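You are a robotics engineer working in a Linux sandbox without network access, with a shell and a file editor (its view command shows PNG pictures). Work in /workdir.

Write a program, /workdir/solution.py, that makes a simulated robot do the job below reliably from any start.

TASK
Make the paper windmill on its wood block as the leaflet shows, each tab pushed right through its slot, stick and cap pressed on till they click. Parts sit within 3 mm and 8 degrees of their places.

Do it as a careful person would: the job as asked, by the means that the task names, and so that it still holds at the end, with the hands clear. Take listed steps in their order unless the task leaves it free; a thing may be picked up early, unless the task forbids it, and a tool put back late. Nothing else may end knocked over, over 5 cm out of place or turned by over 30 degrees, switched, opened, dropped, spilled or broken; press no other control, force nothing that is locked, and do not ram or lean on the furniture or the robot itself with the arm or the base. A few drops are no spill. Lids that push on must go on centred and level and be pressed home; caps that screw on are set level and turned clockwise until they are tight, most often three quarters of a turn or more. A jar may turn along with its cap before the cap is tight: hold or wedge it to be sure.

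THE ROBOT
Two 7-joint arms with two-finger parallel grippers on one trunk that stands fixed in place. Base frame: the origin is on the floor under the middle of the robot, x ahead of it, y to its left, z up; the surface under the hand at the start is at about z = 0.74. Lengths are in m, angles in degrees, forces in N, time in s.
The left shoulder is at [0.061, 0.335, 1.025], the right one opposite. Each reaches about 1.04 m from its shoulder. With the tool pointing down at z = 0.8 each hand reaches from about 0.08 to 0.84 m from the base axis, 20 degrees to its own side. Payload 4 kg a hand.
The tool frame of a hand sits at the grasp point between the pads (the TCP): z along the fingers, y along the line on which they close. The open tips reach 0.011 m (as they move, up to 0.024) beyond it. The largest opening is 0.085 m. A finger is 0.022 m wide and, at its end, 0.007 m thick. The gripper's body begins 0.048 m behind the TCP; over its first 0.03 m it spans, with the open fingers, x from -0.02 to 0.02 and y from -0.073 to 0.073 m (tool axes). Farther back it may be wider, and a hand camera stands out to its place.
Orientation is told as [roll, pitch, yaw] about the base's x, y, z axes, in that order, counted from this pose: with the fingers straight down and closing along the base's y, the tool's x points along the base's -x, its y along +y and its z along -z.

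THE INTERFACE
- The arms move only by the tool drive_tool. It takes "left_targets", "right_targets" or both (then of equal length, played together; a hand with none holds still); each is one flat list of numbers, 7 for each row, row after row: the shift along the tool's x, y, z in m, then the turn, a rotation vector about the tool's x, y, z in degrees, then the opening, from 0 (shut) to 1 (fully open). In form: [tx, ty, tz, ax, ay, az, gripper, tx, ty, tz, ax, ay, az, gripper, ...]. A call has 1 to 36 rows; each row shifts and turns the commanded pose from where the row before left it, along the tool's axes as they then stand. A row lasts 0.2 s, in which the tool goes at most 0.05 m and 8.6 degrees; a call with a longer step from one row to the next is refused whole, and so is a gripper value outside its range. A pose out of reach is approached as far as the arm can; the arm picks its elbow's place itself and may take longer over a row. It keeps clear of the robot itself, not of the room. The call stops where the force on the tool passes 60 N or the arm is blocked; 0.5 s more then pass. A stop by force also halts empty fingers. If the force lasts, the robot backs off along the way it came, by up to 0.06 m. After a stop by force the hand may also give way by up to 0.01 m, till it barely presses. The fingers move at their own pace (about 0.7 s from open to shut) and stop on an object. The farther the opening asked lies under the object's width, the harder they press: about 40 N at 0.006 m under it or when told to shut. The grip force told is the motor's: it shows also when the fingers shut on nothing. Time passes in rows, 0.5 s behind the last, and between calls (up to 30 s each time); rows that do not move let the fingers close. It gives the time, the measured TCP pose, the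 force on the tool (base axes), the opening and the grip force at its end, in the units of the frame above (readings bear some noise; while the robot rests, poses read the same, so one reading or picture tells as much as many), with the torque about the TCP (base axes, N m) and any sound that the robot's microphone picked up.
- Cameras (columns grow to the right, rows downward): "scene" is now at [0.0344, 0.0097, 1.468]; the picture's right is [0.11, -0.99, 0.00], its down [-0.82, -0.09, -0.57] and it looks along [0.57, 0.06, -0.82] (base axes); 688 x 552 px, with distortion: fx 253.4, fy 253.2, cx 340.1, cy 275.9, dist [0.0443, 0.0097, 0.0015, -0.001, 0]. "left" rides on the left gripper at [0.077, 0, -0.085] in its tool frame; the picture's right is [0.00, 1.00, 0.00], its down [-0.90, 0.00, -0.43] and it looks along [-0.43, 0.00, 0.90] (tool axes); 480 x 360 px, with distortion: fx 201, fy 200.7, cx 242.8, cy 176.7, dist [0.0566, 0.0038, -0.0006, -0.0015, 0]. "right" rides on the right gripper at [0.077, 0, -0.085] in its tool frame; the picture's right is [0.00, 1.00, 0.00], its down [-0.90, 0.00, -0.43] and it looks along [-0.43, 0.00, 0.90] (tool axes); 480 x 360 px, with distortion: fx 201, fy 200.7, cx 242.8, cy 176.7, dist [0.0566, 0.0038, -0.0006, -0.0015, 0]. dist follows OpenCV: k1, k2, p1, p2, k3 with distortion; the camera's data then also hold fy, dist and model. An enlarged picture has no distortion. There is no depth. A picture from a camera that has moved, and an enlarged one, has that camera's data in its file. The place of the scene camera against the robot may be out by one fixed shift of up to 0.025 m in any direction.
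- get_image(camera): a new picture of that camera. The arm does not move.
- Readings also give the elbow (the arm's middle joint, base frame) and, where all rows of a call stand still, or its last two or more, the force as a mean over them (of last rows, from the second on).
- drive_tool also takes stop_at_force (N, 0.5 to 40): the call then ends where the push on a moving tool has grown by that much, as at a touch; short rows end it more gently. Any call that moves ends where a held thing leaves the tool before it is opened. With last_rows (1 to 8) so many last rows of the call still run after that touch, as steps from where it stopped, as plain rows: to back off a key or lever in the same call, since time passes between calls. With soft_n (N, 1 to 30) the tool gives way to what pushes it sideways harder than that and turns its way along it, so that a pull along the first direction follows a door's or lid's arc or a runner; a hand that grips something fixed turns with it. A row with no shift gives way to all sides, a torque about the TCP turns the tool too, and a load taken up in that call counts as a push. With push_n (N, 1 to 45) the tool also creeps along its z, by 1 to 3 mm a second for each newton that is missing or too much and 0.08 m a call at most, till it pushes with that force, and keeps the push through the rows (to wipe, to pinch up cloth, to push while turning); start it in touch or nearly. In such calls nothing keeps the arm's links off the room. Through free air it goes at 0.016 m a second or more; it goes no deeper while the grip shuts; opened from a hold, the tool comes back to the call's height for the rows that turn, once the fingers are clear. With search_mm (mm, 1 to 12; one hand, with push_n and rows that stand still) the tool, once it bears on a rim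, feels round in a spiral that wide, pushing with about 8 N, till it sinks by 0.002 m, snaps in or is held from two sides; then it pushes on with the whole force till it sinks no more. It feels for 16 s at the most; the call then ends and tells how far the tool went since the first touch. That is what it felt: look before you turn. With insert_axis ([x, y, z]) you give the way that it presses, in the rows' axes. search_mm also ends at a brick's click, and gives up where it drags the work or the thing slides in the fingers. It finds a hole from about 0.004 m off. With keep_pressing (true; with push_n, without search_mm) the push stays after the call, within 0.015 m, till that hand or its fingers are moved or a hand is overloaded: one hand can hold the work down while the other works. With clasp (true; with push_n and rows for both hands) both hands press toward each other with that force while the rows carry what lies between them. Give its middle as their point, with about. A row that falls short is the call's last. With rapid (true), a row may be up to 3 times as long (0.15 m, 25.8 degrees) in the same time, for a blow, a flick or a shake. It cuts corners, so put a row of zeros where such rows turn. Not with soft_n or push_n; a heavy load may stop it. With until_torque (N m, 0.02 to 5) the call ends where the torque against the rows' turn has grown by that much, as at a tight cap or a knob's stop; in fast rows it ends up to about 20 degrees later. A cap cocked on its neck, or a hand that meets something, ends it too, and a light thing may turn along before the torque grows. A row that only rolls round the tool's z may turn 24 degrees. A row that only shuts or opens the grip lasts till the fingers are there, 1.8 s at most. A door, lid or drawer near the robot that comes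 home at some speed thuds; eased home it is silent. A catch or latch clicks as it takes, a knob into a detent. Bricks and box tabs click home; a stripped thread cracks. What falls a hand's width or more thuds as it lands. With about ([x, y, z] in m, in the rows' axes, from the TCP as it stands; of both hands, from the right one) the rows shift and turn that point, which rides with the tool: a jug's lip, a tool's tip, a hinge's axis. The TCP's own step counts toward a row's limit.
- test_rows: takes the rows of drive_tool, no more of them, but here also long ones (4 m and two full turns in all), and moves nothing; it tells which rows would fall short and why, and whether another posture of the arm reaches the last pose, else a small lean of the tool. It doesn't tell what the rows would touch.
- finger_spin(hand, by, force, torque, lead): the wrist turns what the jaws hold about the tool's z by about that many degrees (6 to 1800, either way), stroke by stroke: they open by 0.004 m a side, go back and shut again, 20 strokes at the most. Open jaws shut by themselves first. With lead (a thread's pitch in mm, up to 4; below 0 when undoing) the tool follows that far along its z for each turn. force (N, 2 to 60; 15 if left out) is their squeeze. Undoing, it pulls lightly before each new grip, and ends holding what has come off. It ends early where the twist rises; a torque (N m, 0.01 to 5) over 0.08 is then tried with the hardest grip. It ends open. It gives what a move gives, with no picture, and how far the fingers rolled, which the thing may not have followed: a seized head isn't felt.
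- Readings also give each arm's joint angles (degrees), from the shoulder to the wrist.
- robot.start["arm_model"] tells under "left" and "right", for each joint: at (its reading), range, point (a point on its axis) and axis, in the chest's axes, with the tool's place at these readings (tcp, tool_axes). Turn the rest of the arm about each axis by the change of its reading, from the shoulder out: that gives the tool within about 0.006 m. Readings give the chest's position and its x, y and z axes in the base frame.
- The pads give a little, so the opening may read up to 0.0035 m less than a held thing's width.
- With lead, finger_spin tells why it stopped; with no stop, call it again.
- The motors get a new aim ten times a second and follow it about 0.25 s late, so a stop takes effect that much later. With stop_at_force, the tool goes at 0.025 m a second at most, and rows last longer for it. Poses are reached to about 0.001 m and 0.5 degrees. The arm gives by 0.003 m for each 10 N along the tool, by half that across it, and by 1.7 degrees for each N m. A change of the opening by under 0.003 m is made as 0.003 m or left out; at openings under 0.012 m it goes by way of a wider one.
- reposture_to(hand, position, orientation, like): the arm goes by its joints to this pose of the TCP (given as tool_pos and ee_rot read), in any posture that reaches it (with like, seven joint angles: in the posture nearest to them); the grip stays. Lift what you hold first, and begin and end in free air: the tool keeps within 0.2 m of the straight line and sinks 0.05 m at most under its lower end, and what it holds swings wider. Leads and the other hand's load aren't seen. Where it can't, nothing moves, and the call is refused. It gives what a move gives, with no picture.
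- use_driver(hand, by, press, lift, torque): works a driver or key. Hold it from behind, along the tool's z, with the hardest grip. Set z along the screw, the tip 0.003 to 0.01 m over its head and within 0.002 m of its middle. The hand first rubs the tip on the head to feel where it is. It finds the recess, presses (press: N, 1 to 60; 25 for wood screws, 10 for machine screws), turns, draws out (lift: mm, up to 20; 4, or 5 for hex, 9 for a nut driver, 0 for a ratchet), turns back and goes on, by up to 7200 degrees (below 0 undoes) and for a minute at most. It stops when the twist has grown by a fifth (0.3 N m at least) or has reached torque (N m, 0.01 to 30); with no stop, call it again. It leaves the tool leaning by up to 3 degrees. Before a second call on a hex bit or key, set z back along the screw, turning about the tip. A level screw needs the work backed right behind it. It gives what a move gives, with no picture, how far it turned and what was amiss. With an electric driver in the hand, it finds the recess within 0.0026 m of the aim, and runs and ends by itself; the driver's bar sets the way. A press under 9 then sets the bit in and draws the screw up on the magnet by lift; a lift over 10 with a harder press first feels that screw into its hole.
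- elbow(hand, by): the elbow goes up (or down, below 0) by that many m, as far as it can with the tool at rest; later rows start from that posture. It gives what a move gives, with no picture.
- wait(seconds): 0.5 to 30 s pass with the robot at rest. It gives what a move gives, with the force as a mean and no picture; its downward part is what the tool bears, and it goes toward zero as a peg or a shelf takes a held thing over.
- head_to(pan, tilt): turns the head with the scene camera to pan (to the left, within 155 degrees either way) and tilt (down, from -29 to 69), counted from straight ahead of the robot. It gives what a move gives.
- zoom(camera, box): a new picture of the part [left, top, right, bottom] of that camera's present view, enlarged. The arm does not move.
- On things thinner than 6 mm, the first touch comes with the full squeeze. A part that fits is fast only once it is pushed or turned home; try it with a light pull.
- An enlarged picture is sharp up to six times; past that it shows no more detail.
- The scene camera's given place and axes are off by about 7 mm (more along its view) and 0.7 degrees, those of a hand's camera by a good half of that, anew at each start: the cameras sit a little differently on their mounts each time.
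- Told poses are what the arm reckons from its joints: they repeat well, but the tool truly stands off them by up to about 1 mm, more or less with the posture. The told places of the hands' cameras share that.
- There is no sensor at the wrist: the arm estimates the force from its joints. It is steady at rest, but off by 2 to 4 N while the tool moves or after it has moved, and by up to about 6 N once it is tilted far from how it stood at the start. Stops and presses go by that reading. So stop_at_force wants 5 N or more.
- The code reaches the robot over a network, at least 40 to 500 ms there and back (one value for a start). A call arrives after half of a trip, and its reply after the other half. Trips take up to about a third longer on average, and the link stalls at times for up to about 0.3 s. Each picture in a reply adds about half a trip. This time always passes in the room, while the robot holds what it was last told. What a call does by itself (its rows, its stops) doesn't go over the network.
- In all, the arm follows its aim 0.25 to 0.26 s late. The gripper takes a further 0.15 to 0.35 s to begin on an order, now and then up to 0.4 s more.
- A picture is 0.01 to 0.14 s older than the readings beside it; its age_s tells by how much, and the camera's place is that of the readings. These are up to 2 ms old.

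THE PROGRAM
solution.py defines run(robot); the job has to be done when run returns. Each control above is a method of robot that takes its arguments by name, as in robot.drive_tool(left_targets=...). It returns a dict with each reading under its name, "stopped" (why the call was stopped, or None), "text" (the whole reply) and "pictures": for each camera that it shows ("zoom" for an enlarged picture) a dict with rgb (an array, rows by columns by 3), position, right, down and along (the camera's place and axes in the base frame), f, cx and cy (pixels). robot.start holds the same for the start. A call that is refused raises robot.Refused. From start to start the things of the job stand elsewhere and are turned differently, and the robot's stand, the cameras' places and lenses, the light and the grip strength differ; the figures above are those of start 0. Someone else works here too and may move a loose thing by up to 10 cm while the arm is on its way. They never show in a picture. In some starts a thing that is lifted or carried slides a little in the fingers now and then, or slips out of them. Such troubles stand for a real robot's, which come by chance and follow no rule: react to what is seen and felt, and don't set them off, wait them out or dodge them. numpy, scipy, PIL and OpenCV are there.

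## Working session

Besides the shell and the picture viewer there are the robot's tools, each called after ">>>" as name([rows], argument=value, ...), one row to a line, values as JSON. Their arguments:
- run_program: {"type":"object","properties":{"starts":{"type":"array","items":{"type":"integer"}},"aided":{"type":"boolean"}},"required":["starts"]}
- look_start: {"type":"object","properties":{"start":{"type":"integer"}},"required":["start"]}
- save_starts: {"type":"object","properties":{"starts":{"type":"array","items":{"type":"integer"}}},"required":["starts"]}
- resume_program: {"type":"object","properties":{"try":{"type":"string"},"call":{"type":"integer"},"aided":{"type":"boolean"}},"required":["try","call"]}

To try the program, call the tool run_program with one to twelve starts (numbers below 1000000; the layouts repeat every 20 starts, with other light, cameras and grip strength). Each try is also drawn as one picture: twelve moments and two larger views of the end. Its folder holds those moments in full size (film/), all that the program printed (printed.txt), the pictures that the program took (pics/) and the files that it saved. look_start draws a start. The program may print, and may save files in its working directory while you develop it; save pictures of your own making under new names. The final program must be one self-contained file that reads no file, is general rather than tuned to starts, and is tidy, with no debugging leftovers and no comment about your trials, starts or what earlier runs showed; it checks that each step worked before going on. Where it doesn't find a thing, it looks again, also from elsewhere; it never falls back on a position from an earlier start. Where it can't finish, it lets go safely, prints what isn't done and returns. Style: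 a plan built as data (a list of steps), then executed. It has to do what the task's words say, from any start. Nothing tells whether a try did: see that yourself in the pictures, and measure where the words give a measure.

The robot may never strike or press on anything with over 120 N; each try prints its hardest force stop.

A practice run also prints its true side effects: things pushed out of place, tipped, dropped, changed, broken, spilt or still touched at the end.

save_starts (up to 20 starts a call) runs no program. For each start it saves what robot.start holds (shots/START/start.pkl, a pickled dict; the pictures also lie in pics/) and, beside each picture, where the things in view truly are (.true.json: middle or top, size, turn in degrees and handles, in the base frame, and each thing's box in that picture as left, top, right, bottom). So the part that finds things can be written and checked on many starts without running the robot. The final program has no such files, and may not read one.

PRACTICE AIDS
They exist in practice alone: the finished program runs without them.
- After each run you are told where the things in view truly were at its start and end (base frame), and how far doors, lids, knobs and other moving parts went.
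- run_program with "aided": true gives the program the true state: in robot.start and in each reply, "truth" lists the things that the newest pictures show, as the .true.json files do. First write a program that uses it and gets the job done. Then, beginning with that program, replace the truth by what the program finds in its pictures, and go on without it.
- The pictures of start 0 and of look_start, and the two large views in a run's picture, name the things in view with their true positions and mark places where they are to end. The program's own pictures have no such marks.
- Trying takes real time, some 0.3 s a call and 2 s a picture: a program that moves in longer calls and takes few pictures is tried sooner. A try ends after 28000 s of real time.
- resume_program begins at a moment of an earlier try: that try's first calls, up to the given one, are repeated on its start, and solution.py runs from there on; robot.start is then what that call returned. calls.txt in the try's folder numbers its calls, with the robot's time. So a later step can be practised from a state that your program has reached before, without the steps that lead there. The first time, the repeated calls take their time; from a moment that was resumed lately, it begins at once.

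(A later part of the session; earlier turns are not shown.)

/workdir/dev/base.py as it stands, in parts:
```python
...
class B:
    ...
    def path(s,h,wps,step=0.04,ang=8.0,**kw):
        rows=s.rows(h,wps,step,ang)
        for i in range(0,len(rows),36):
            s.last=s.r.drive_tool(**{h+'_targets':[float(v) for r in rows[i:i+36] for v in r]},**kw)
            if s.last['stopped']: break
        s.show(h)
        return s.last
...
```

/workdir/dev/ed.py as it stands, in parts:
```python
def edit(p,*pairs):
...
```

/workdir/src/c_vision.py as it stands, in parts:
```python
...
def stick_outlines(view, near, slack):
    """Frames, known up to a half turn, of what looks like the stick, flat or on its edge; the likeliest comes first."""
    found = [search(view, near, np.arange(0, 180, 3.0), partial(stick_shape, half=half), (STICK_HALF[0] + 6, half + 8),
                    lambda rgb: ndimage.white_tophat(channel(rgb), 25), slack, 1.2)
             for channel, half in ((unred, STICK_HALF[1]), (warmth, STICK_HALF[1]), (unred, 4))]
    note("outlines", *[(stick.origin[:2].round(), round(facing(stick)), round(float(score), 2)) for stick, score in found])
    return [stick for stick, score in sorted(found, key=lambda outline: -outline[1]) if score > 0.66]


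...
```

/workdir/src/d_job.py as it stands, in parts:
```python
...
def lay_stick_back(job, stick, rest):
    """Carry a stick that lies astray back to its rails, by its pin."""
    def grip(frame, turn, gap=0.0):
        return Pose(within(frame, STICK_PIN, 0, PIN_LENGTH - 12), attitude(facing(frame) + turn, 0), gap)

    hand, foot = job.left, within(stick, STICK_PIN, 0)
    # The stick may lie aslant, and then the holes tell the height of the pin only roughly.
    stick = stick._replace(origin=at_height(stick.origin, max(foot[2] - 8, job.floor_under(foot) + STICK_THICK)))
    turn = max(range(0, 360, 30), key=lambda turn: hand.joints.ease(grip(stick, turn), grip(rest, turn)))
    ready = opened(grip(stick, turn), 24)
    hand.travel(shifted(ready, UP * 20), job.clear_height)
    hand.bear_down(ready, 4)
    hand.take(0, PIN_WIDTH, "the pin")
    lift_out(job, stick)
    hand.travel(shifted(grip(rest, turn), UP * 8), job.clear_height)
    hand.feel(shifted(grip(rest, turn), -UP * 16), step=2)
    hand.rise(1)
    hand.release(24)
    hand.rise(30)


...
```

View /tmp/m.png

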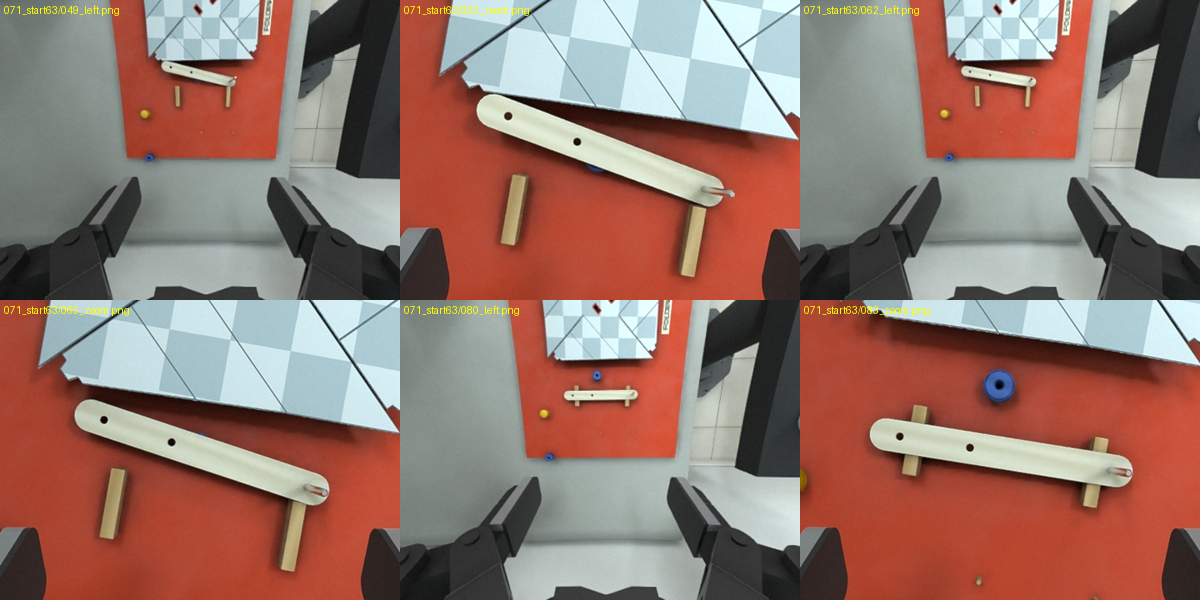

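```bash
cd /workdir && python3 - <<'E'
import sys; sys.path.insert(0,'dev')
from ed import edit
edit('src/d_job.py',('foot[2] - 8,','foot[2] - 15,'))
edit('src/c_vision.py',('if score > 0.66]','if score > 0.62]'))
E
dev/final.sh; cp solution.py /tmp/sol_072.py; cat src/f_fold.py
```

```text
unused top: ['run']
attrs never read set()
1847 solution.py


# ---------------------------------------------------------------- turning the card on the pin

# Each vane is folded while its cut points this way.
STATION = -70.0
# How the left hand holds the card down: its lean, its force, and how far it stands from the pin towards the station.
# While the card is turned, folded vanes must pass under that hand; while one is folded, its tab must pass by it.
Hold = namedtuple("Hold", "lean force forward")
FOR_TURNING, FOR_FOLDING = Hold(30.0, 10.0, -2.0), Hold(40.0, 22.0, -3.0)


def clamp_pose(job, hold):
    """The left fingers on the card either side of the pin, leaning back to leave the way to the slot free."""
    rot = attitude(STATION + 180, hold.lean, 0)
    return Pose(job.card.origin + hold.forward * heading(STATION) - 11 * rot[:, 0], rot, 9.0)


def stand_by(job):
    """The left hand beside the card, out of the right camera's way."""
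    job.left.travel(shifted(clamp_pose(job, FOR_FOLDING), heading(STATION + 180) * 110 + UP * 90), job.clear_height)


def is_held(job):
    """Whether the left hand still presses on the card; after an overload it gives way."""
    return job.left.pressing and job.left.reading("wrist_force")[2] > job.hold.force / 3


def hold_down(job, hold):
    """Press the card onto the bead; half folded, it would tip over if it were left alone."""
    hand, clamp = job.left, clamp_pose(job, hold)
    if is_held(job) and job.hold == hold:
        return
    if hand.pressing:
        hand.ease_off()
        hand.go(clamp, clamp, turn=2.5)
    else:
        stand_by(job)
        hand.brace_for(drawn_back(clamp, 50), clamp, clamp_pose(job, FOR_FOLDING))
        hand.go(drawn_back(clamp, 50), step=30, turn=4)
        hand.settle(drawn_back(clamp, 3))
    job.hold = hold
    hand.press(hold.force)
    note("clamp", hand.pose.tip - clamp.tip, hand.reading("wrist_force"), hand.width, hand.angles.round(), hand.joints.steadiness(hand.angles))
    if not hand.pressing:
        raise Failed("the left hand did not get the card pressed down")


def let_up(job):
    if job.left.pressing:
        job.left.ease_off()
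        job.left.go(drawn_back(opened(job.left.pose, 13), 3), drawn_back(opened(job.left.pose, 13), 45), step=8)
    stand_by(job)


def measure_card(job):
    """The right hand learns how its camera sits, and where the card lies."""
    let_up(job)
    let_handle_go(job)
    attitudes = [attitude(-85, 40, 180), attitude(-110, 25, 135), attitude(-100, 10, 45), attitude(-70, 30, 90)]
    hub = calibrate(job.right, job.card, attitudes)
    job.shade = np.sign(strips_seen(job.right.look(hub.origin, 100), hub, 5))
    job.hub = hub._replace(origin=hub.origin - UP * 0.5)
    note("hub", job.hub.origin - job.card.origin, facing(job.hub) - facing(job.card), job.right.mount, job.shade)


def see_hub(job):
    """Measure the card with the right hand's camera, from the posture in which that hand folds."""
    hand, middle = job.right, job.hub.origin + 15 * heading(STATION)
    pose = hand.viewpoint(middle, attitude(STATION, 30, 90), 60.0)
    _, down, along = hand.eye(pose)[1].T
    hand.travel(shifted(pose, -220 * unit(along - 0.15 * down)), middle[2] + 70)
    view = hand.look(middle, 100)
    wheel = insist(find_wheel(view, job.hub, job.shade), "the card on the pin")
    job.hub = level_frame(wheel.origin, facing(wheel))
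    job.card = job.card._replace(axes=job.hub.axes)
    return view, wheel


def see_vane(job, number):
    view, wheel = see_hub(job)
    return view, quarter_turned(wheel, number)


def hold_level(job, number, seen=None):
    """Hold the card for folding, and see a vane. A hold off the bead's middle tips it, so it moves to the side that is up."""
    for _ in range(3):
        if seen is not None and is_held(job):
            rise = np.degrees(seen[1].axes[2, 0])
            if -0.8 < rise < 2.4:
                break
            job.forward = np.clip(job.forward + np.clip(1.4 * (rise - 1.2), -2, 3), -1.5, 4.5)
            note("level", rise, job.forward)
        hold_down(job, FOR_FOLDING._replace(forward=FOR_FOLDING.forward + job.forward))
        seen = see_vane(job, number)
    return seen


def push_round(job, by):
    """Turn the card by pushing the edge of a strip with the shut fingers."""
    hand = job.right
    number = round(wrap(-110 - by / 2 - facing(job.hub)) / 90) % 4
    u, v, normal = (112, -27.5, -45) if by > 0 else (105, -1, 90) if number in job.creased else (107, 32.5, 45)

    def pusher(angle, clear=0.0):
        frame = level_frame(job.hub.origin, facing(job.hub) + 90 * number + angle)
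        azimuth = facing(frame) + wrap(normal - 90, 180)
        return Pose(within(frame, *(vec(u, v) + (11 + clear) * polar(normal)), -6.5), attitude(azimuth, 12, 90), 0.0)

    hand.travel(shifted(pusher(0, 8), UP * 14), job.hub.origin[2] + 60)
    hand.go(pusher(0, 8), step=8)
    hand.go(*(pusher(angle) for angle in np.linspace(0, by, int(abs(by) / 6) + 2)), pusher(by), pusher(by, 8), step=8)
    job.hub = level_frame(job.hub.origin, facing(job.hub) + by / 2)
    hand.go(shifted(hand.pose, UP * 65), step=25)


def turn_card(job, azimuth):
    """Turn the card until its first vane points that way."""
    for _ in range(8):
        see_hub(job)
        by = wrap(azimuth - facing(job.hub))
        note("to turn", by)
        if abs(by) < 4:
            return
        push_round(job, np.clip(by, -100, 100))
    raise Failed("the card did not turn as far as it should")


# ---------------------------------------------------------------- folding

# The ends of the pads are rounded, so they hold a fold as if they were this much farther apart.
PAD_ROUNDING = 1.7
# Angles of the vane, of its tip and of the hand, on the way to the slot and on into it.
TO_THE_SLOT = [(48, 153, 31), (54, 157, 28), (60, 158, 24), (66, 157.5, 22)]
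INTO_THE_SLOT = [(69, 156, 20), (72, 154.5, 18), (75, 153.5, 16), (78, 153, 15), (80, 153, 14), (82, 153, 13)]
# From these angles of the vane on, its tab is right through the slot, and so tight in it that it does not creep back.
THROUGH_ANGLE, WEDGED_ANGLE = 77.0, 82.5


def jaws(vane, corner, gap, tilt, finger, v=15.0):
    """The hand astride a fold, with the end of one pad (finger -1 is the inner, 1 the outer) at corner = (u, z)."""
    u, z = corner - finger * gap / 2 * polar(-tilt)
    return Pose(within(vane, u, v, z), attitude(facing(vane), tilt, 90), gap)


def jaws_round(vane, vane_angle, tip_angle, tilt, width):
    """The hand that holds the vane and its tip at these angles: the inner pad's end on the tip, the outer pad on the vane."""
    along, off, closing = polar(vane_angle + tip_angle), polar(vane_angle + tip_angle - 90), polar(-tilt)
    span = width + PAD_ROUNDING
    if vane_angle <= 90 - tilt:
        reach = (span - CARD_THICK + CARD_THICK / 2 * off @ closing) / -(along @ closing)
    else:
        outside = polar(vane_angle - 90)
        reach = (CARD_THICK / 2 * (1 - off @ outside) - span * closing @ outside) / (along @ outside)
    return jaws(vane, ridge_of(vane_angle) + reach * along + CARD_THICK / 2 * off + PAD_ROUNDING / 2 * closing, width, tilt, -1)


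def from_outside(vane, v, *corners):
    return [jaws(vane, np.array(corner), 60, 35, 1, v) for corner in corners]


def crease_tip(job, vane):
    """Bend up the tip of a vane that is still flat and stiff, from below with the outer finger."""
    hand, hinge = job.right, vec(VANE_HINGE + VANE_LENGTH, 5)
    hand.go(*from_outside(vane, 15, (140, 40), (137, -14)), step=25)
    hand.go(*from_outside(vane, 15, (122, -14), (121.5, -1.5), *(hinge + 50 * polar(t) - 14 * polar(55) for t in (20, 35, 55)),
                          *(hinge + 36 * polar(t) for t in (75, 95, 115, 125))), step=7)
    hinges(job, "A")
    hand.go(*from_outside(vane, 15, *(hinge + 36 * polar(t) for t in (100, 75))), step=10)


def crease_tip_again(job, vane):
    """Smooth out a vane whose creases have gone wrong, and hold it down with one finger while the other bends up its tip."""
    hand = job.right
    hand.go(*(jaws(vane, vec(u, z), 0, 30, 0, 30) for u, z in ((35, 105), (35, 60), (72, 4), (112, 4), (112, 75))), step=8)
    hinges(job, "flat")
    hand.go(*(jaws(vane, vec(u, z), 55, 35, -1) for u, z in ((100, 80), (100, 80), (76, 35), (75, 2))), step=8)
    hinges(job, "down")
    hand.go(*(jaws(vane, vec(75, 2), gap, tilt, -1) for gap, tilt in ((10, 35), (10, 35), (10, -14), (10, -14))), step=3, turn=4)
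    hinges(job, "pinched")
    hand.go(*[jaws(vane, vec(72, 12), 35, 35, -1)] * 2, step=5, turn=5)
    hinges(job, "let go")


def crease_vane(job, vane):
    """Bend up the vane from below; the hand moves aside for it, so that the raised tab passes by the gripper's body."""
    hand, hinge = job.right, vec(VANE_HINGE, 0)
    hand.go(*from_outside(vane, 25, (94, 10)), *from_outside(vane, 36, (83, -7)), step=10)
    hand.go(*from_outside(vane, 36, (72, -7), (69, 0), *(hinge + 32 * polar(t) - 12 * polar(55) for t in (30, 55)),
                          *(hinge + 21 * polar(t) for t in (75, 99))), step=6)
    hinges(job, "B")
    hand.go(*from_outside(vane, 36, (65, 17), (95, 25), (95, 65)), step=14)
    hinges(job, "C-")


def tuck(job, vane):
    """Roll the tip inwards between the jaws until its tab clicks into the slot."""
    hand, before = job.right, job.link.clicks
    hand.go(*(jaws(vane, vec(u, z), 60, 35, -1) for u, z in ((85, 90), (80, 55))), step=14)
    hand.go(*(jaws(vane, vec(u, z), 45, 35, -1) for u, z in ((72, 55), (45, 55), (33, 45), (30, 35))),
            jaws(vane, vec(35, 29), 35, 35, -1), jaws_round(vane, 44, 135, 35, 24), *[jaws_round(vane, 44, 147, 33, 14)] * 3, step=6)
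    hinges(job, "C")
    width = hand.width
    for shapes in (TO_THE_SLOT, *([shape] for shape in INTO_THE_SLOT)):
        poses = [jaws_round(vane, *shape, width)._replace(gap=hand.gap) for shape in shapes]
        hand.go(*poses, poses[-1], step=2.5)
        hinges(job, (shapes[-1], width))
        if job.link.clicks > before:
            break
    clear = opened(hand.pose, 34)
    hand.go(clear, clear, clear, shifted(clear, -50 * clear.rot[:, 2] + 8 * vane.axes[:, 0]), step=12)
    if job.link.clicks == before:
        raise Failed("the tab did not click into its slot")


def seat(job, vane, depth):
    """Push the ridge towards the hub with the shut fingertips, which drives the tab on."""
    def tips(u, z):
        return jaws(vane, vec(u, z), 0, 45, 0, 22)

    # The push runs down towards the bead, so that it does not tip the card.
    hand, end = job.right, tips(depth, 32.5 - 0.35 * (53 - depth))
    hand.travel(tips(70, 62))
    hand.go(*[tips(68, 39)] * 2, tips(62, 35.6), step=12)
    hand.go(end, end, end, step=2)
    hinges(job, "seat %.1f" % depth)
    note("   at", relative(vane, job.right.pose.tip), job.right.reading("wrist_force") @ vane.axes, job.left.reading("wrist_force"))
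    # The fingers ease off and leave along their own length, so as not to drag the ridge with them.
    eased = shifted(hand.pose, hand.pose.tip - end.tip)
    hand.go(eased, drawn_back(eased, 14), shifted(drawn_back(eased, 14), UP * 22), step=8)


def wedge(job, number):
    """Drive a tab on until it is tight."""
    for depth in (40, 38, 36, 35):
        hold_down(job, job.hold)
        seat(job, quarter_turned(job.hub, number), depth)
        seen = see_vane(job, number)
        angle = fold_angle(*seen)
        hinges(job, "seen %.1f" % angle)
        if angle == 0:
            raise Failed("the tab has come out of its slot")
        if angle >= WEDGED_ANGLE:
            return
        hold_level(job, number, seen)
    if angle < THROUGH_ANGLE:
        raise Failed("the tab did not go right through its slot")


def fold_vane(job, number):
    """Bring a vane to the station, fold it, and drive its tab right through the slot."""
    job.now = number
    hold_down(job, FOR_TURNING)
    turn_card(job, STATION - 90 * number)
    seen = hold_level(job, number)
    if not fold_angle(*seen):
        if not stands_creased(*seen):
            vane, again = quarter_turned(job.hub, number), number in job.creased
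            job.creased.add(number)
            (crease_tip_again if again else crease_tip)(job, vane)
            crease_vane(job, vane)
            if not stands_creased(*see_vane(job, number)):
                raise Failed("the creases did not take")
        tuck(job, quarter_turned(job.hub, number))
    wedge(job, number)


# ---------------------------------------------------------------- finishing

def loose_tabs(angles, least=THROUGH_ANGLE - 2):
    note("angles", angles)
    return np.flatnonzero(angles < least).tolist()


def true_up(job):
    """Turn the wheel to stand as on the leaflet, and fold again any vane whose tab has worked loose."""
    for least in (WEDGED_ANGLE - 3, THROUGH_ANGLE - 2, THROUGH_ANGLE - 2):
        let_up(job)
        turn_card(job, facing(job.board) - 45)
        loose = loose_tabs(fold_angles(*see_hub(job)), least)
        if not loose:
            return
        for number in loose:
            fold_vane(job, number)
    raise Failed("the tabs do not stay in their slots")


def see_wheel(job):
    """Look straight down on the folded wheel, whose middle is where the pin now stands."""
    view = job.look_down(job.left, job.card.origin, attitude(PLACING_AZIMUTH, LEAN), 100, 230)
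    job.card = insist(find_wheel(view, job.card, job.shade), "the wheel")
    job.pin = at_height(job.card.origin, job.pin[2])
    return view


def press_cap(job):
    press_home(job, job.pin + UP * (CAP_REST + 1 + CAP.height), attitude(PLACING_AZIMUTH, LEAN), "the cap")


def check_windmill(job):
    """See that the cap and the tabs are in place and the wheel stands as it should, and take the hands away."""
    view = see_wheel(job)
    if loose_tabs(fold_angles(view, job.card)):
        raise Failed("a tab is out of its slot")
    if not on_pin(job, view, CAP, CAP_REST):
        raise Failed("the cap is not on the pin")
    let_up(job)
    if abs(wrap(facing(job.board) - 45 - facing(job.card))) > 5:
        turn_card(job, facing(job.board) - 45)
    job.right.travel(PARKED, job.clear_height)
```

>>> run_program(starts=[124,125,126,127,128,129,130,131,132,133,134,135])

```text
start 124: the program ran to its end; ended at 688 s after 349 calls; force stops 0; side effects: none; picture: runs/072_start124/film.png
truly, at the start (base frame, m): hub bead middle [0.46, 0.38, 0.757], turned -51.0 degrees; hub bead middle [0.402, 0.241, 0.757], turned 129.0 degrees; windmill card middle [0.425, 0.115, 0.776], turned -45.0 degrees; pinned stick middle [0.427, 0.28, 0.781], turned 0.0 degrees; pin cap middle [0.491, 0.447, 0.749], turned -54.0 degrees; windmill card fourth tip middle [0.371, 0.029, 0.776], turned to -0.0 degrees (shut 149.0, open 0.0); windmill card fourth vane middle [0.411, 0.043, 0.776], turned to -0.0 degrees (shut 80.0, open 0.0); windmill card third vane middle [0.353, 0.129, 0.776], turned to -0.0 degrees (shut 80.0, open 0.0); paper windmill board middle [0.425, -0.005, 0.765], turned -90.0 degrees; windmill card first tip middle [0.511, 0.061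, 0.776], turned to -0.0 degrees (shut 149.0, open 0.0); windmill card first vane middle [0.497, 0.101, 0.776], turned to -0.0 degrees (shut 80.0, open 0.0); windmill card third tip middle [0.339, 0.169, 0.776], turned to -0.0 degrees (shut 149.0, open 0.0); windmill card second vane middle [0.439, 0.187, 0.776], turned to -0.0 degrees (shut 80.0, open 0.0); windmill card second tip middle [0.479, 0.202, 0.776], turned to -0.0 degrees (shut 149.0, open 0.0); bamboo handle middle [0.425, -0.298, 0.791], turned -90.0 degrees; paper windmill leaflet middle [0.748, -0.047, 0.873], turned -88.0 degrees
truly, at the end (base frame, m): hub bead middle [0.426, -0.124, 0.813], turned -148.0 degrees; windmill card middle [0.425, -0.124, 0.806], turned -45.0 degrees; pinned stick middle [0.426, -0.187, 0.809], turned -90.0 degrees; pin cap middle [0.426, -0.125, 0.829], turned -2.0 degrees; windmill card second vane middle [0.429, -0.063, 0.822], turned to 83.1 degrees (shut 80.0, open 0.0); windmill card second tip middle [0.435, -0.083, 0.826], turned to 146.7 degrees (shut 149.0, open 0.0); windmill card third tip middle [0.384, -0.115, 0.827], turned to 146.6 degrees (shut 149.0, open 0.0); windmill card third vane middle [0.364, -0.12, 0.823], turned to 83.5 degrees (shut 80.0, open 0.0); paper windmill board middle [0.425, -0.005, 0.765], turned -90.0 degrees; windmill card first tip middle [0.467, -0.134, 0.827], turned to 147.4 degrees (shut 149.0, open 0.0); windmill card fourth tip middle [0.416, -0.165, 0.827], turned to 146.5 degrees (shut 149.0, open 0.0); windmill card first vane middle [0.487, -0.128, 0.822], turned to 81.4 degrees (shut 80.0, open 0.0); windmill card fourth vane middle [0.421, -0.185, 0.823], turned to 83.8 degrees (shut 80.0, open 0.0); bamboo handle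 middle [0.425, -0.298, 0.791], turned -90.0 degrees; paper windmill leaflet middle [0.748, -0.047, 0.873], turned -88.0 degrees
truly, parts that move: windmill card fourth tip turns from 149 (shut) to 0 (open) degrees: -0 at the start, -0.8 to 154.8 on the way, 146.5 at the end; windmill card fourth vane turns from 80 (shut) to 0 (open) degrees: -0 at the start, -0.7 to 101.1 on the way, 83.8 at the end; windmill card third vane turns from 80 (shut) to 0 (open) degrees: -0 at the start, -0.1 to 99.2 on the way, 83.5 at the end; windmill card first tip turns from 149 (shut) to 0 (open) degrees: -0 at the start, -0 to 154.6 on the way, 147.4 at the end; windmill card first vane turns from 80 (shut) to 0 (open) degrees: -0 at the start, -0 to 94.3 on the way, 81.4 at the end; windmill card third tip turns from 149 (shut) to 0 (open) degrees: -0 at the start, -0 to 153.9 on the way, 146.6 at the end; windmill card second vane turns from 80 (shut) to 0 (open) degrees: -0 at the start, -0 to 97.9 on the way, 83.1 at the end; windmill card second tip turns from 149 (shut) to 0 (open) degrees: -0 at the start, -0 to 154.7 on the way, 146.7 at the end
The windmill is finished.

start 125: the program ran to its end; ended at 869 s after 387 calls; force stops 0; side effects: none; picture: runs/072_start125/film.png
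truly, at the start (base frame, m): hub bead middle [0.543, 0.383, 0.748], turned -178.0 degrees; hub bead middle [0.64, 0.303, 0.757], turned 37.0 degrees; windmill card middle [0.575, 0.065, 0.776], turned -45.0 degrees; pinned stick middle [0.577, 0.23, 0.781], turned 0.0 degrees; pin cap middle [0.71, 0.324, 0.76], turned 125.0 degrees; windmill card third tip middle [0.489, 0.119, 0.776], turned to -0.0 degrees (shut 149.0, open 0.0); windmill card fourth tip middle [0.521, -0.021, 0.776], turned to -0.0 degrees (shut 149.0, open 0.0); windmill card third vane middle [0.503, 0.079, 0.776], turned to -0.0 degrees (shut 80.0, open 0.0); windmill card second vane middle [0.589, 0.137, 0.776], turned to -0.0 degrees (shut 80.0, open 0.0); windmill card fourth vane middle [0.561, -0.007, 0.776], turned to -0.0 degrees (shut 80.0, open 0.0); windmill card second tip middle [0.629, 0.151, 0.776], turned to -0.0 degrees (shut 149.0, open 0.0); paper windmill board middle [0.575, -0.055, 0.765], turned -90.0 degrees; windmill card first vane middle [0.647, 0.051, 0.776], turned to -0.0 degrees (shut 80.0, open 0.0); windmill card first tip middle [0.661, 0.011, 0.776], turned to -0.0 degrees (shut 149.0, open 0.0)
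truly, at the end (base frame, m): hub bead middle [0.575, -0.175, 0.813], turned 168.0 degrees; windmill card middle [0.576, -0.175, 0.806], turned -44.0 degrees; pinned stick middle [0.575, -0.237, 0.809], turned -90.0 degrees; pin cap middle [0.575, -0.175, 0.829], turned 43.0 degrees; windmill card second vane middle [0.579, -0.113, 0.823], turned to 82.4 degrees (shut 80.0, open 0.0); windmill card second tip middle [0.585, -0.133, 0.827], turned to 147.0 degrees (shut 149.0, open 0.0); windmill card third tip middle [0.535, -0.166, 0.827], turned to 146.7 degrees (shut 149.0, open 0.0); windmill card third vane middle [0.515, -0.172, 0.822], turned to 83.1 degrees (shut 80.0, open 0.0); windmill card first tip middle [0.618, -0.184, 0.827], turned to 147.1 degrees (shut 149.0, open 0.0); paper windmill board middle [0.575, -0.055, 0.765], turned -90.0 degrees; windmill card first vane middle [0.638, -0.178, 0.823], turned to 82.1 degrees (shut 80.0, open 0.0); windmill card fourth tip middle [0.566, -0.218, 0.827], turned to 148.4 degrees (shut 149.0, open 0.0); windmill card fourth vane middle [0.573, -0.237, 0.822], turned to 79.5 degrees (shut 80.0, open 0.0); bamboo handle middle [0.575, -0.348, 0.791], turned -90.0 degrees; paper windmill leaflet middle [0.898, -0.128, 0.873], turned -95.0 degrees
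truly, parts that move: windmill card third tip turns from 149 (shut) to 0 (open) degrees: -0 at the start, -0 to 154.2 on the way, 146.7 at the end; windmill card fourth tip turns from 149 (shut) to 0 (open) degrees: -0 at the start, -0.5 to 154.6 on the way, 148.4 at the end; windmill card third vane turns from 80 (shut) to 0 (open) degrees: -0 at the start, -0.1 to 91 on the way, 83.1 at the end; windmill card second vane turns from 80 (shut) to 0 (open) degrees: -0 at the start, -0 to 90.6 on the way, 82.4 at the end; windmill card fourth vane turns from 80 (shut) to 0 (open) degrees: -0 at the start, -0 to 90.4 on the way, 79.5 at the end; windmill card second tip turns from 149 (shut) to 0 (open) degrees: -0 at the start, -0 to 154.5 on the way, 147 at the end; windmill card first vane turns from 80 (shut) to 0 (open) degrees: -0 at the start, -0 to 93.3 on the way, 82.1 at the end; windmill card first tip turns from 149 (shut) to 0 (open) degrees: -0 at the start, -0 to 154.5 on the way, 147.1 at the end
The windmill is finished.

start 126: the program ran to its end; ended at 766 s after 376 calls; force stops 2, the hardest at 60 N; side effects: none; picture: runs/072_start126/film.png
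truly, at the start (base frame, m): hub bead middle [0.5, 0.129, 0.757], turned -145.0 degrees; hub bead middle [0.546, 0.309, 0.757], turned 146.0 degrees; windmill card middle [0.525, 0.015, 0.776], turned -45.0 degrees; pinned stick middle [0.527, 0.18, 0.781], turned 0.0 degrees; pin cap middle [0.624, 0.265, 0.76], turned 149.0 degrees; windmill card fourth tip middle [0.471, -0.071, 0.776], turned to -0.0 degrees (shut 149.0, open 0.0); windmill card fourth vane middle [0.511, -0.057, 0.776], turned to -0.0 degrees (shut 80.0, open 0.0); windmill card third vane middle [0.453, 0.029, 0.776], turned to -0.0 degrees (shut 80.0, open 0.0); windmill card third tip middle [0.439, 0.069, 0.776], turned to -0.0 degrees (shut 149.0, open 0.0); paper windmill board middle [0.525, -0.105, 0.765], turned -90.0 degrees; windmill card first vane middle [0.597, 0.001, 0.776], turned to -0.0 degrees (shut 80.0, open 0.0); windmill card first tip middle [0.611, -0.039, 0.776], turned to -0.0 degrees (shut 149.0, open 0.0); windmill card second vane middle [0.539, 0.087, 0.776], turned to -0.0 degrees (shut 80.0, open 0.0); windmill card second tip middle [0.579, 0.101, 0.776], turned to -0.0 degrees (shut 149.0, open 0.0); bamboo handle middle [0.525, -0.398, 0.791], turned -90.0 degrees
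truly, at the end (base frame, m): hub bead middle [0.525, -0.225, 0.813], turned -68.0 degrees; windmill card middle [0.525, -0.225, 0.806], turned -46.0 degrees; pinned stick middle [0.525, -0.287, 0.809], turned -90.0 degrees; pin cap middle [0.525, -0.225, 0.83], turned 39.0 degrees; windmill card second vane middle [0.53, -0.163, 0.822], turned to 83.1 degrees (shut 80.0, open 0.0); windmill card second tip middle [0.535, -0.183, 0.827], turned to 146.7 degrees (shut 149.0, open 0.0); windmill card third tip middle [0.484, -0.215, 0.827], turned to 146.5 degrees (shut 149.0, open 0.0); windmill card third vane middle [0.464, -0.22, 0.823], turned to 83.6 degrees (shut 80.0, open 0.0); paper windmill board middle [0.525, -0.105, 0.765], turned -90.0 degrees; windmill card first tip middle [0.566, -0.235, 0.827], turned to 146.9 degrees (shut 149.0, open 0.0); windmill card fourth tip middle [0.515, -0.265, 0.827], turned to 146.4 degrees (shut 149.0, open 0.0); windmill card first vane middle [0.586, -0.229, 0.822], turned to 82.6 degrees (shut 80.0, open 0.0); windmill card fourth vane middle [0.521, -0.286, 0.823], turned to 84.0 degrees (shut 80.0, open 0.0); bamboo handle middle [0.525, -0.398, 0.791], turned -90.0 degrees; paper windmill leaflet middle [0.885, -0.114, 0.873], turned -82.0 degrees
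truly, parts that move: windmill card fourth tip turns from 149 (shut) to 0 (open) degrees: -0 at the start, -0.5 to 154.1 on the way, 146.4 at the end; windmill card fourth vane turns from 80 (shut) to 0 (open) degrees: -0 at the start, -0 to 98.4 on the way, 84 at the end; windmill card third vane turns from 80 (shut) to 0 (open) degrees: -0 at the start, -0.1 to 99.5 on the way, 83.6 at the end; windmill card third tip turns from 149 (shut) to 0 (open) degrees: -0 at the start, -0 to 153.6 on the way, 146.5 at the end; windmill card first vane turns from 80 (shut) to 0 (open) degrees: -0 at the start, -0 to 94.1 on the way, 82.6 at the end; windmill card first tip turns from 149 (shut) to 0 (open) degrees: -0 at the start, -0 to 154.8 on the way, 146.9 at the end; windmill card second vane turns from 80 (shut) to 0 (open) degrees: -0 at the start, -0 to 96.5 on the way, 83.1 at the end; windmill card second tip turns from 149 (shut) to 0 (open) degrees: -0 at the start, -0 to 153.5 on the way, 146.7 at the end
Trying to put the first bead on the pin: the bead was not found.
Trying to fold vane 2 and push its tab through its slot: the right hand was stopped on its way: stopped in row 14 (left hand): the force on the tool passed its limit at 60 N (the readings are from after the stop); the commanded pose is now the measured one.
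Trying to fold vane 4 and push its tab through its slot: the right hand was stopped on its way: stopped in row 12 (left hand): the force on the tool passed its limit at 60 N (the readings are from after the stop); the commanded pose is now the measured one.
The windmill is finished.

start 127: the program ran to its end; ended at 793 s after 375 calls; force stops 0; side effects: none; picture: runs/072_start127/film.png
truly, at the start (base frame, m): hub bead middle [0.555, 0.21, 0.757], turned 135.0 degrees; hub bead middle [0.298, 0.191, 0.757], turned -135.0 degrees; windmill card middle [0.425, 0.115, 0.776], turned -45.0 degrees; pinned stick middle [0.427, 0.28, 0.781], turned 0.0 degrees; pin cap middle [0.521, 0.399, 0.76], turned -20.0 degrees; windmill card fourth tip middle [0.371, 0.029, 0.776], turned to -0.0 degrees (shut 149.0, open 0.0); windmill card fourth vane middle [0.411, 0.043, 0.776], turned to -0.0 degrees (shut 80.0, open 0.0); windmill card third vane middle [0.353, 0.129, 0.776], turned to -0.0 degrees (shut 80.0, open 0.0); paper windmill board middle [0.425, -0.005, 0.765], turned -90.0 degrees; windmill card first tip middle [0.511, 0.061, 0.776], turned to -0.0 degrees (shut 149.0, open 0.0); windmill card first vane middle [0.497, 0.101, 0.776], turned to -0.0 degrees (shut 80.0, open 0.0); windmill card third tip middle [0.339, 0.169, 0.776], turned to -0.0 degrees (shut 149.0, open 0.0); windmill card second tip middle [0.479, 0.201, 0.776], turned to -0.0 degrees (shut 149.0, open 0.0); windmill card second vane middle [0.439, 0.187, 0.776], turned to -0.0 degrees (shut 80.0, open 0.0); bamboo handle middle [0.425, -0.298, 0.791], turned -90.0 degrees
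truly, at the end (base frame, m): hub bead middle [0.425, -0.125, 0.813], turned -57.0 degrees; windmill card middle [0.426, -0.125, 0.806], turned -47.0 degrees; pinned stick middle [0.425, -0.187, 0.809], turned -90.0 degrees; pin cap middle [0.426, -0.125, 0.83], turned 125.0 degrees; windmill card second vane middle [0.432, -0.063, 0.823], turned to 82.9 degrees (shut 80.0, open 0.0); windmill card second tip middle [0.437, -0.084, 0.827], turned to 146.8 degrees (shut 149.0, open 0.0); windmill card third tip middle [0.385, -0.114, 0.827], turned to 146.6 degrees (shut 149.0, open 0.0); windmill card third vane middle [0.365, -0.118, 0.822], turned to 83.5 degrees (shut 80.0, open 0.0); paper windmill board middle [0.425, -0.005, 0.765], turned -90.0 degrees; windmill card first tip middle [0.468, -0.137, 0.827], turned to 148.0 degrees (shut 149.0, open 0.0); windmill card fourth tip middle [0.415, -0.166, 0.827], turned to 146.8 degrees (shut 149.0, open 0.0); windmill card first vane middle [0.488, -0.132, 0.823], turned to 79.8 degrees (shut 80.0, open 0.0); windmill card fourth vane middle [0.42, -0.186, 0.822], turned to 82.9 degrees (shut 80.0, open 0.0); bamboo handle middle [0.425, -0.298, 0.791], turned -90.0 degrees; paper windmill leaflet middle [0.739, -0.017, 0.873], turned -97.0 degrees
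truly, parts that move: windmill card fourth tip turns from 149 (shut) to 0 (open) degrees: -0 at the start, -0.7 to 154.8 on the way, 146.8 at the end; windmill card fourth vane turns from 80 (shut) to 0 (open) degrees: -0 at the start, -0 to 88.7 on the way, 82.9 at the end; windmill card third vane turns from 80 (shut) to 0 (open) degrees: -0 at the start, -0.4 to 90.1 on the way, 83.5 at the end; windmill card first tip turns from 149 (shut) to 0 (open) degrees: -0 at the start, -0 to 155.2 on the way, 148 at the end; windmill card first vane turns from 80 (shut) to 0 (open) degrees: -0 at the start, -0 to 89.6 on the way, 79.8 at the end; windmill card third tip turns from 149 (shut) to 0 (open) degrees: -0 at the start, -0 to 154.8 on the way, 146.6 at the end; windmill card second tip turns from 149 (shut) to 0 (open) degrees: -0 at the start, -0 to 155.2 on the way, 146.8 at the end; windmill card second vane turns from 80 (shut) to 0 (open) degrees: -0 at the start, -0 to 88.8 on the way, 82.9 at the end
The windmill is finished.

start 128: the program ran to its end; ended at 656 s after 339 calls; force stops 0; side effects: none; picture: runs/072_start128/film.png
truly, at the start (base frame, m): hub bead middle [0.427, 0.401, 0.757], turned -6.0 degrees; hub bead middle [0.408, 0.307, 0.757], turned -61.0 degrees; windmill card middle [0.525, 0.115, 0.776], turned -45.0 degrees; pinned stick middle [0.527, 0.28, 0.781], turned 0.0 degrees; pin cap middle [0.677, 0.389, 0.76], turned -134.0 degrees; windmill card fourth tip middle [0.471, 0.029, 0.776], turned to -0.0 degrees (shut 149.0, open 0.0); windmill card third vane middle [0.453, 0.129, 0.776], turned to -0.0 degrees (shut 80.0, open 0.0); windmill card fourth vane middle [0.511, 0.043, 0.776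], turned to -0.0 degrees (shut 80.0, open 0.0); windmill card third tip middle [0.439, 0.169, 0.776], turned to -0.0 degrees (shut 149.0, open 0.0); paper windmill board middle [0.525, -0.005, 0.765], turned -90.0 degrees; windmill card second vane middle [0.539, 0.187, 0.776], turned to -0.0 degrees (shut 80.0, open 0.0); windmill card first vane middle [0.597, 0.101, 0.776], turned to -0.0 degrees (shut 80.0, open 0.0); windmill card first tip middle [0.611, 0.061, 0.776], turned to -0.0 degrees (shut 149.0, open 0.0); windmill card second tip middle [0.579, 0.202, 0.776], turned to -0.0 degrees (shut 149.0, open 0.0); bamboo handle middle [0.525, -0.298, 0.791], turned -90.0 degrees
truly, at the end (base frame, m): hub bead middle [0.525, -0.125, 0.813], turned 99.0 degrees; windmill card middle [0.525, -0.125, 0.806], turned -47.0 degrees; pinned stick middle [0.525, -0.187, 0.809], turned -90.0 degrees; pin cap middle [0.525, -0.125, 0.829], turned 147.0 degrees; windmill card second vane middle [0.531, -0.064, 0.822], turned to 83.1 degrees (shut 80.0, open 0.0); windmill card second tip middle [0.536, -0.084, 0.826], turned to 146.7 degrees (shut 149.0, open 0.0); windmill card third tip middle [0.484, -0.114, 0.827], turned to 146.7 degrees (shut 149.0, open 0.0); windmill card third vane middle [0.464, -0.119, 0.823], turned to 83.2 degrees (shut 80.0, open 0.0); windmill card first tip middle [0.566, -0.136, 0.827], turned to 146.9 degrees (shut 149.0, open 0.0); paper windmill board middle [0.525, -0.005, 0.765], turned -90.0 degrees; windmill card fourth tip middle [0.514, -0.165, 0.827], turned to 146.4 degrees (shut 149.0, open 0.0); windmill card first vane middle [0.586, -0.131, 0.822], turned to 82.7 degrees (shut 80.0, open 0.0); windmill card fourth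 vane middle [0.519, -0.186, 0.823], turned to 84.0 degrees (shut 80.0, open 0.0); bamboo handle middle [0.525, -0.298, 0.791], turned -90.0 degrees; paper windmill leaflet middle [0.861, -0.032, 0.873], turned -92.0 degrees
truly, parts that move: windmill card fourth tip turns from 149 (shut) to 0 (open) degrees: -0 at the start, -0.2 to 154.8 on the way, 146.4 at the end; windmill card third vane turns from 80 (shut) to 0 (open) degrees: -0 at the start, -0.1 to 92.7 on the way, 83.2 at the end; windmill card fourth vane turns from 80 (shut) to 0 (open) degrees: -0 at the start, -0 to 91.2 on the way, 84 at the end; windmill card third tip turns from 149 (shut) to 0 (open) degrees: -0 at the start, -0 to 154.8 on the way, 146.7 at the end; windmill card second vane turns from 80 (shut) to 0 (open) degrees: -0 at the start, -0 to 90.6 on the way, 83.1 at the end; windmill card first vane turns from 80 (shut) to 0 (open) degrees: -0 at the start, -0 to 93.4 on the way, 82.7 at the end; windmill card first tip turns from 149 (shut) to 0 (open) degrees: -0 at the start, -0 to 154.7 on the way, 146.9 at the end; windmill card second tip turns from 149 (shut) to 0 (open) degrees: -0 at the start, -0 to 154.5 on the way, 146.7 at the end
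The windmill is finished.

start 129: the program ran to its end; ended at 822 s after 373 calls; force stops 0; side effects: none; picture: runs/072_start129/film.png
truly, at the start (base frame, m): hub bead middle [0.388, 0.231, 0.757], turned 89.0 degrees; hub bead middle [0.608, 0.297, 0.757], turned -152.0 degrees; windmill card middle [0.475, 0.015, 0.776], turned -45.0 degrees; pinned stick middle [0.477, 0.18, 0.781], turned 0.0 degrees; pin cap middle [0.615, 0.222, 0.76], turned 46.0 degrees; windmill card fourth vane middle [0.461, -0.057, 0.776], turned to -0.0 degrees (shut 80.0, open 0.0); windmill card fourth tip middle [0.421, -0.071, 0.776], turned to -0.0 degrees (shut 149.0, open 0.0); windmill card third vane middle [0.403, 0.029, 0.776], turned to -0.0 degrees (shut 80.0, open 0.0); windmill card first tip middle [0.561, -0.039, 0.776], turned to -0.0 degrees (shut 149.0, open 0.0); windmill card first vane middle [0.547, 0.001, 0.776], turned to -0.0 degrees (shut 80.0, open 0.0); paper windmill board middle [0.475, -0.105, 0.765], turned -90.0 degrees; windmill card third tip middle [0.389, 0.069, 0.776], turned to -0.0 degrees (shut 149.0, open 0.0); windmill card second vane middle [0.489, 0.087, 0.776], turned to -0.0 degrees (shut 80.0, open 0.0); windmill card second tip middle [0.529, 0.101, 0.776], turned to -0.0 degrees (shut 149.0, open 0.0); bamboo handle middle [0.475, -0.398, 0.791], turned -90.0 degrees
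truly, at the end (base frame, m): hub bead middle [0.476, -0.225, 0.813], turned -92.0 degrees; windmill card middle [0.475, -0.225, 0.806], turned -47.0 degrees; pinned stick middle [0.476, -0.287, 0.809], turned -90.0 degrees; pin cap middle [0.476, -0.225, 0.829], turned -63.0 degrees; windmill card second vane middle [0.482, -0.164, 0.822], turned to 82.8 degrees (shut 80.0, open 0.0); windmill card second tip middle [0.486, -0.184, 0.826], turned to 146.9 degrees (shut 149.0, open 0.0); windmill card third tip middle [0.434, -0.214, 0.827], turned to 146.8 degrees (shut 149.0, open 0.0); windmill card third vane middle [0.414, -0.219, 0.823], turned to 82.9 degrees (shut 80.0, open 0.0); paper windmill board middle [0.475, -0.105, 0.765], turned -90.0 degrees; windmill card first tip middle [0.517, -0.236, 0.827], turned to 147.0 degrees (shut 149.0, open 0.0); windmill card fourth tip middle [0.465, -0.266, 0.827], turned to 146.9 degrees (shut 149.0, open 0.0); windmill card first vane middle [0.537, -0.231, 0.822], turned to 82.4 degrees (shut 80.0, open 0.0); windmill card fourth vane middle [0.47, -0.286, 0.823], turned to 82.7 degrees (shut 80.0, open 0.0); bamboo handle middle [0.475, -0.398, 0.791], turned -90.0 degrees; paper windmill leaflet middle [0.828, -0.212, 0.873], turned -108.0 degrees
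truly, parts that move: windmill card fourth vane turns from 80 (shut) to 0 (open) degrees: -0 at the start, -0 to 92.9 on the way, 82.7 at the end; windmill card fourth tip turns from 149 (shut) to 0 (open) degrees: -0 at the start, -0.1 to 154.3 on the way, 146.9 at the end; windmill card third vane turns from 80 (shut) to 0 (open) degrees: -0 at the start, -0.1 to 94.7 on the way, 82.9 at the end; windmill card first tip turns from 149 (shut) to 0 (open) degrees: -0 at the start, -0 to 154.7 on the way, 147 at the end; windmill card first vane turns from 80 (shut) to 0 (open) degrees: -0 at the start, -0.1 to 94.6 on the way, 82.4 at the end; windmill card third tip turns from 149 (shut) to 0 (open) degrees: -0 at the start, -0 to 153.8 on the way, 146.8 at the end; windmill card second vane turns from 80 (shut) to 0 (open) degrees: -0 at the start, -0.1 to 94.9 on the way, 82.8 at the end; windmill card second tip turns from 149 (shut) to 0 (open) degrees: -0 at the start, -0 to 154.3 on the way, 146.9 at the end
The windmill is finished.

start 130: the program ran to its end; ended at 754 s after 370 calls; force stops 0; side effects: none; picture: runs/072_start130/film.png
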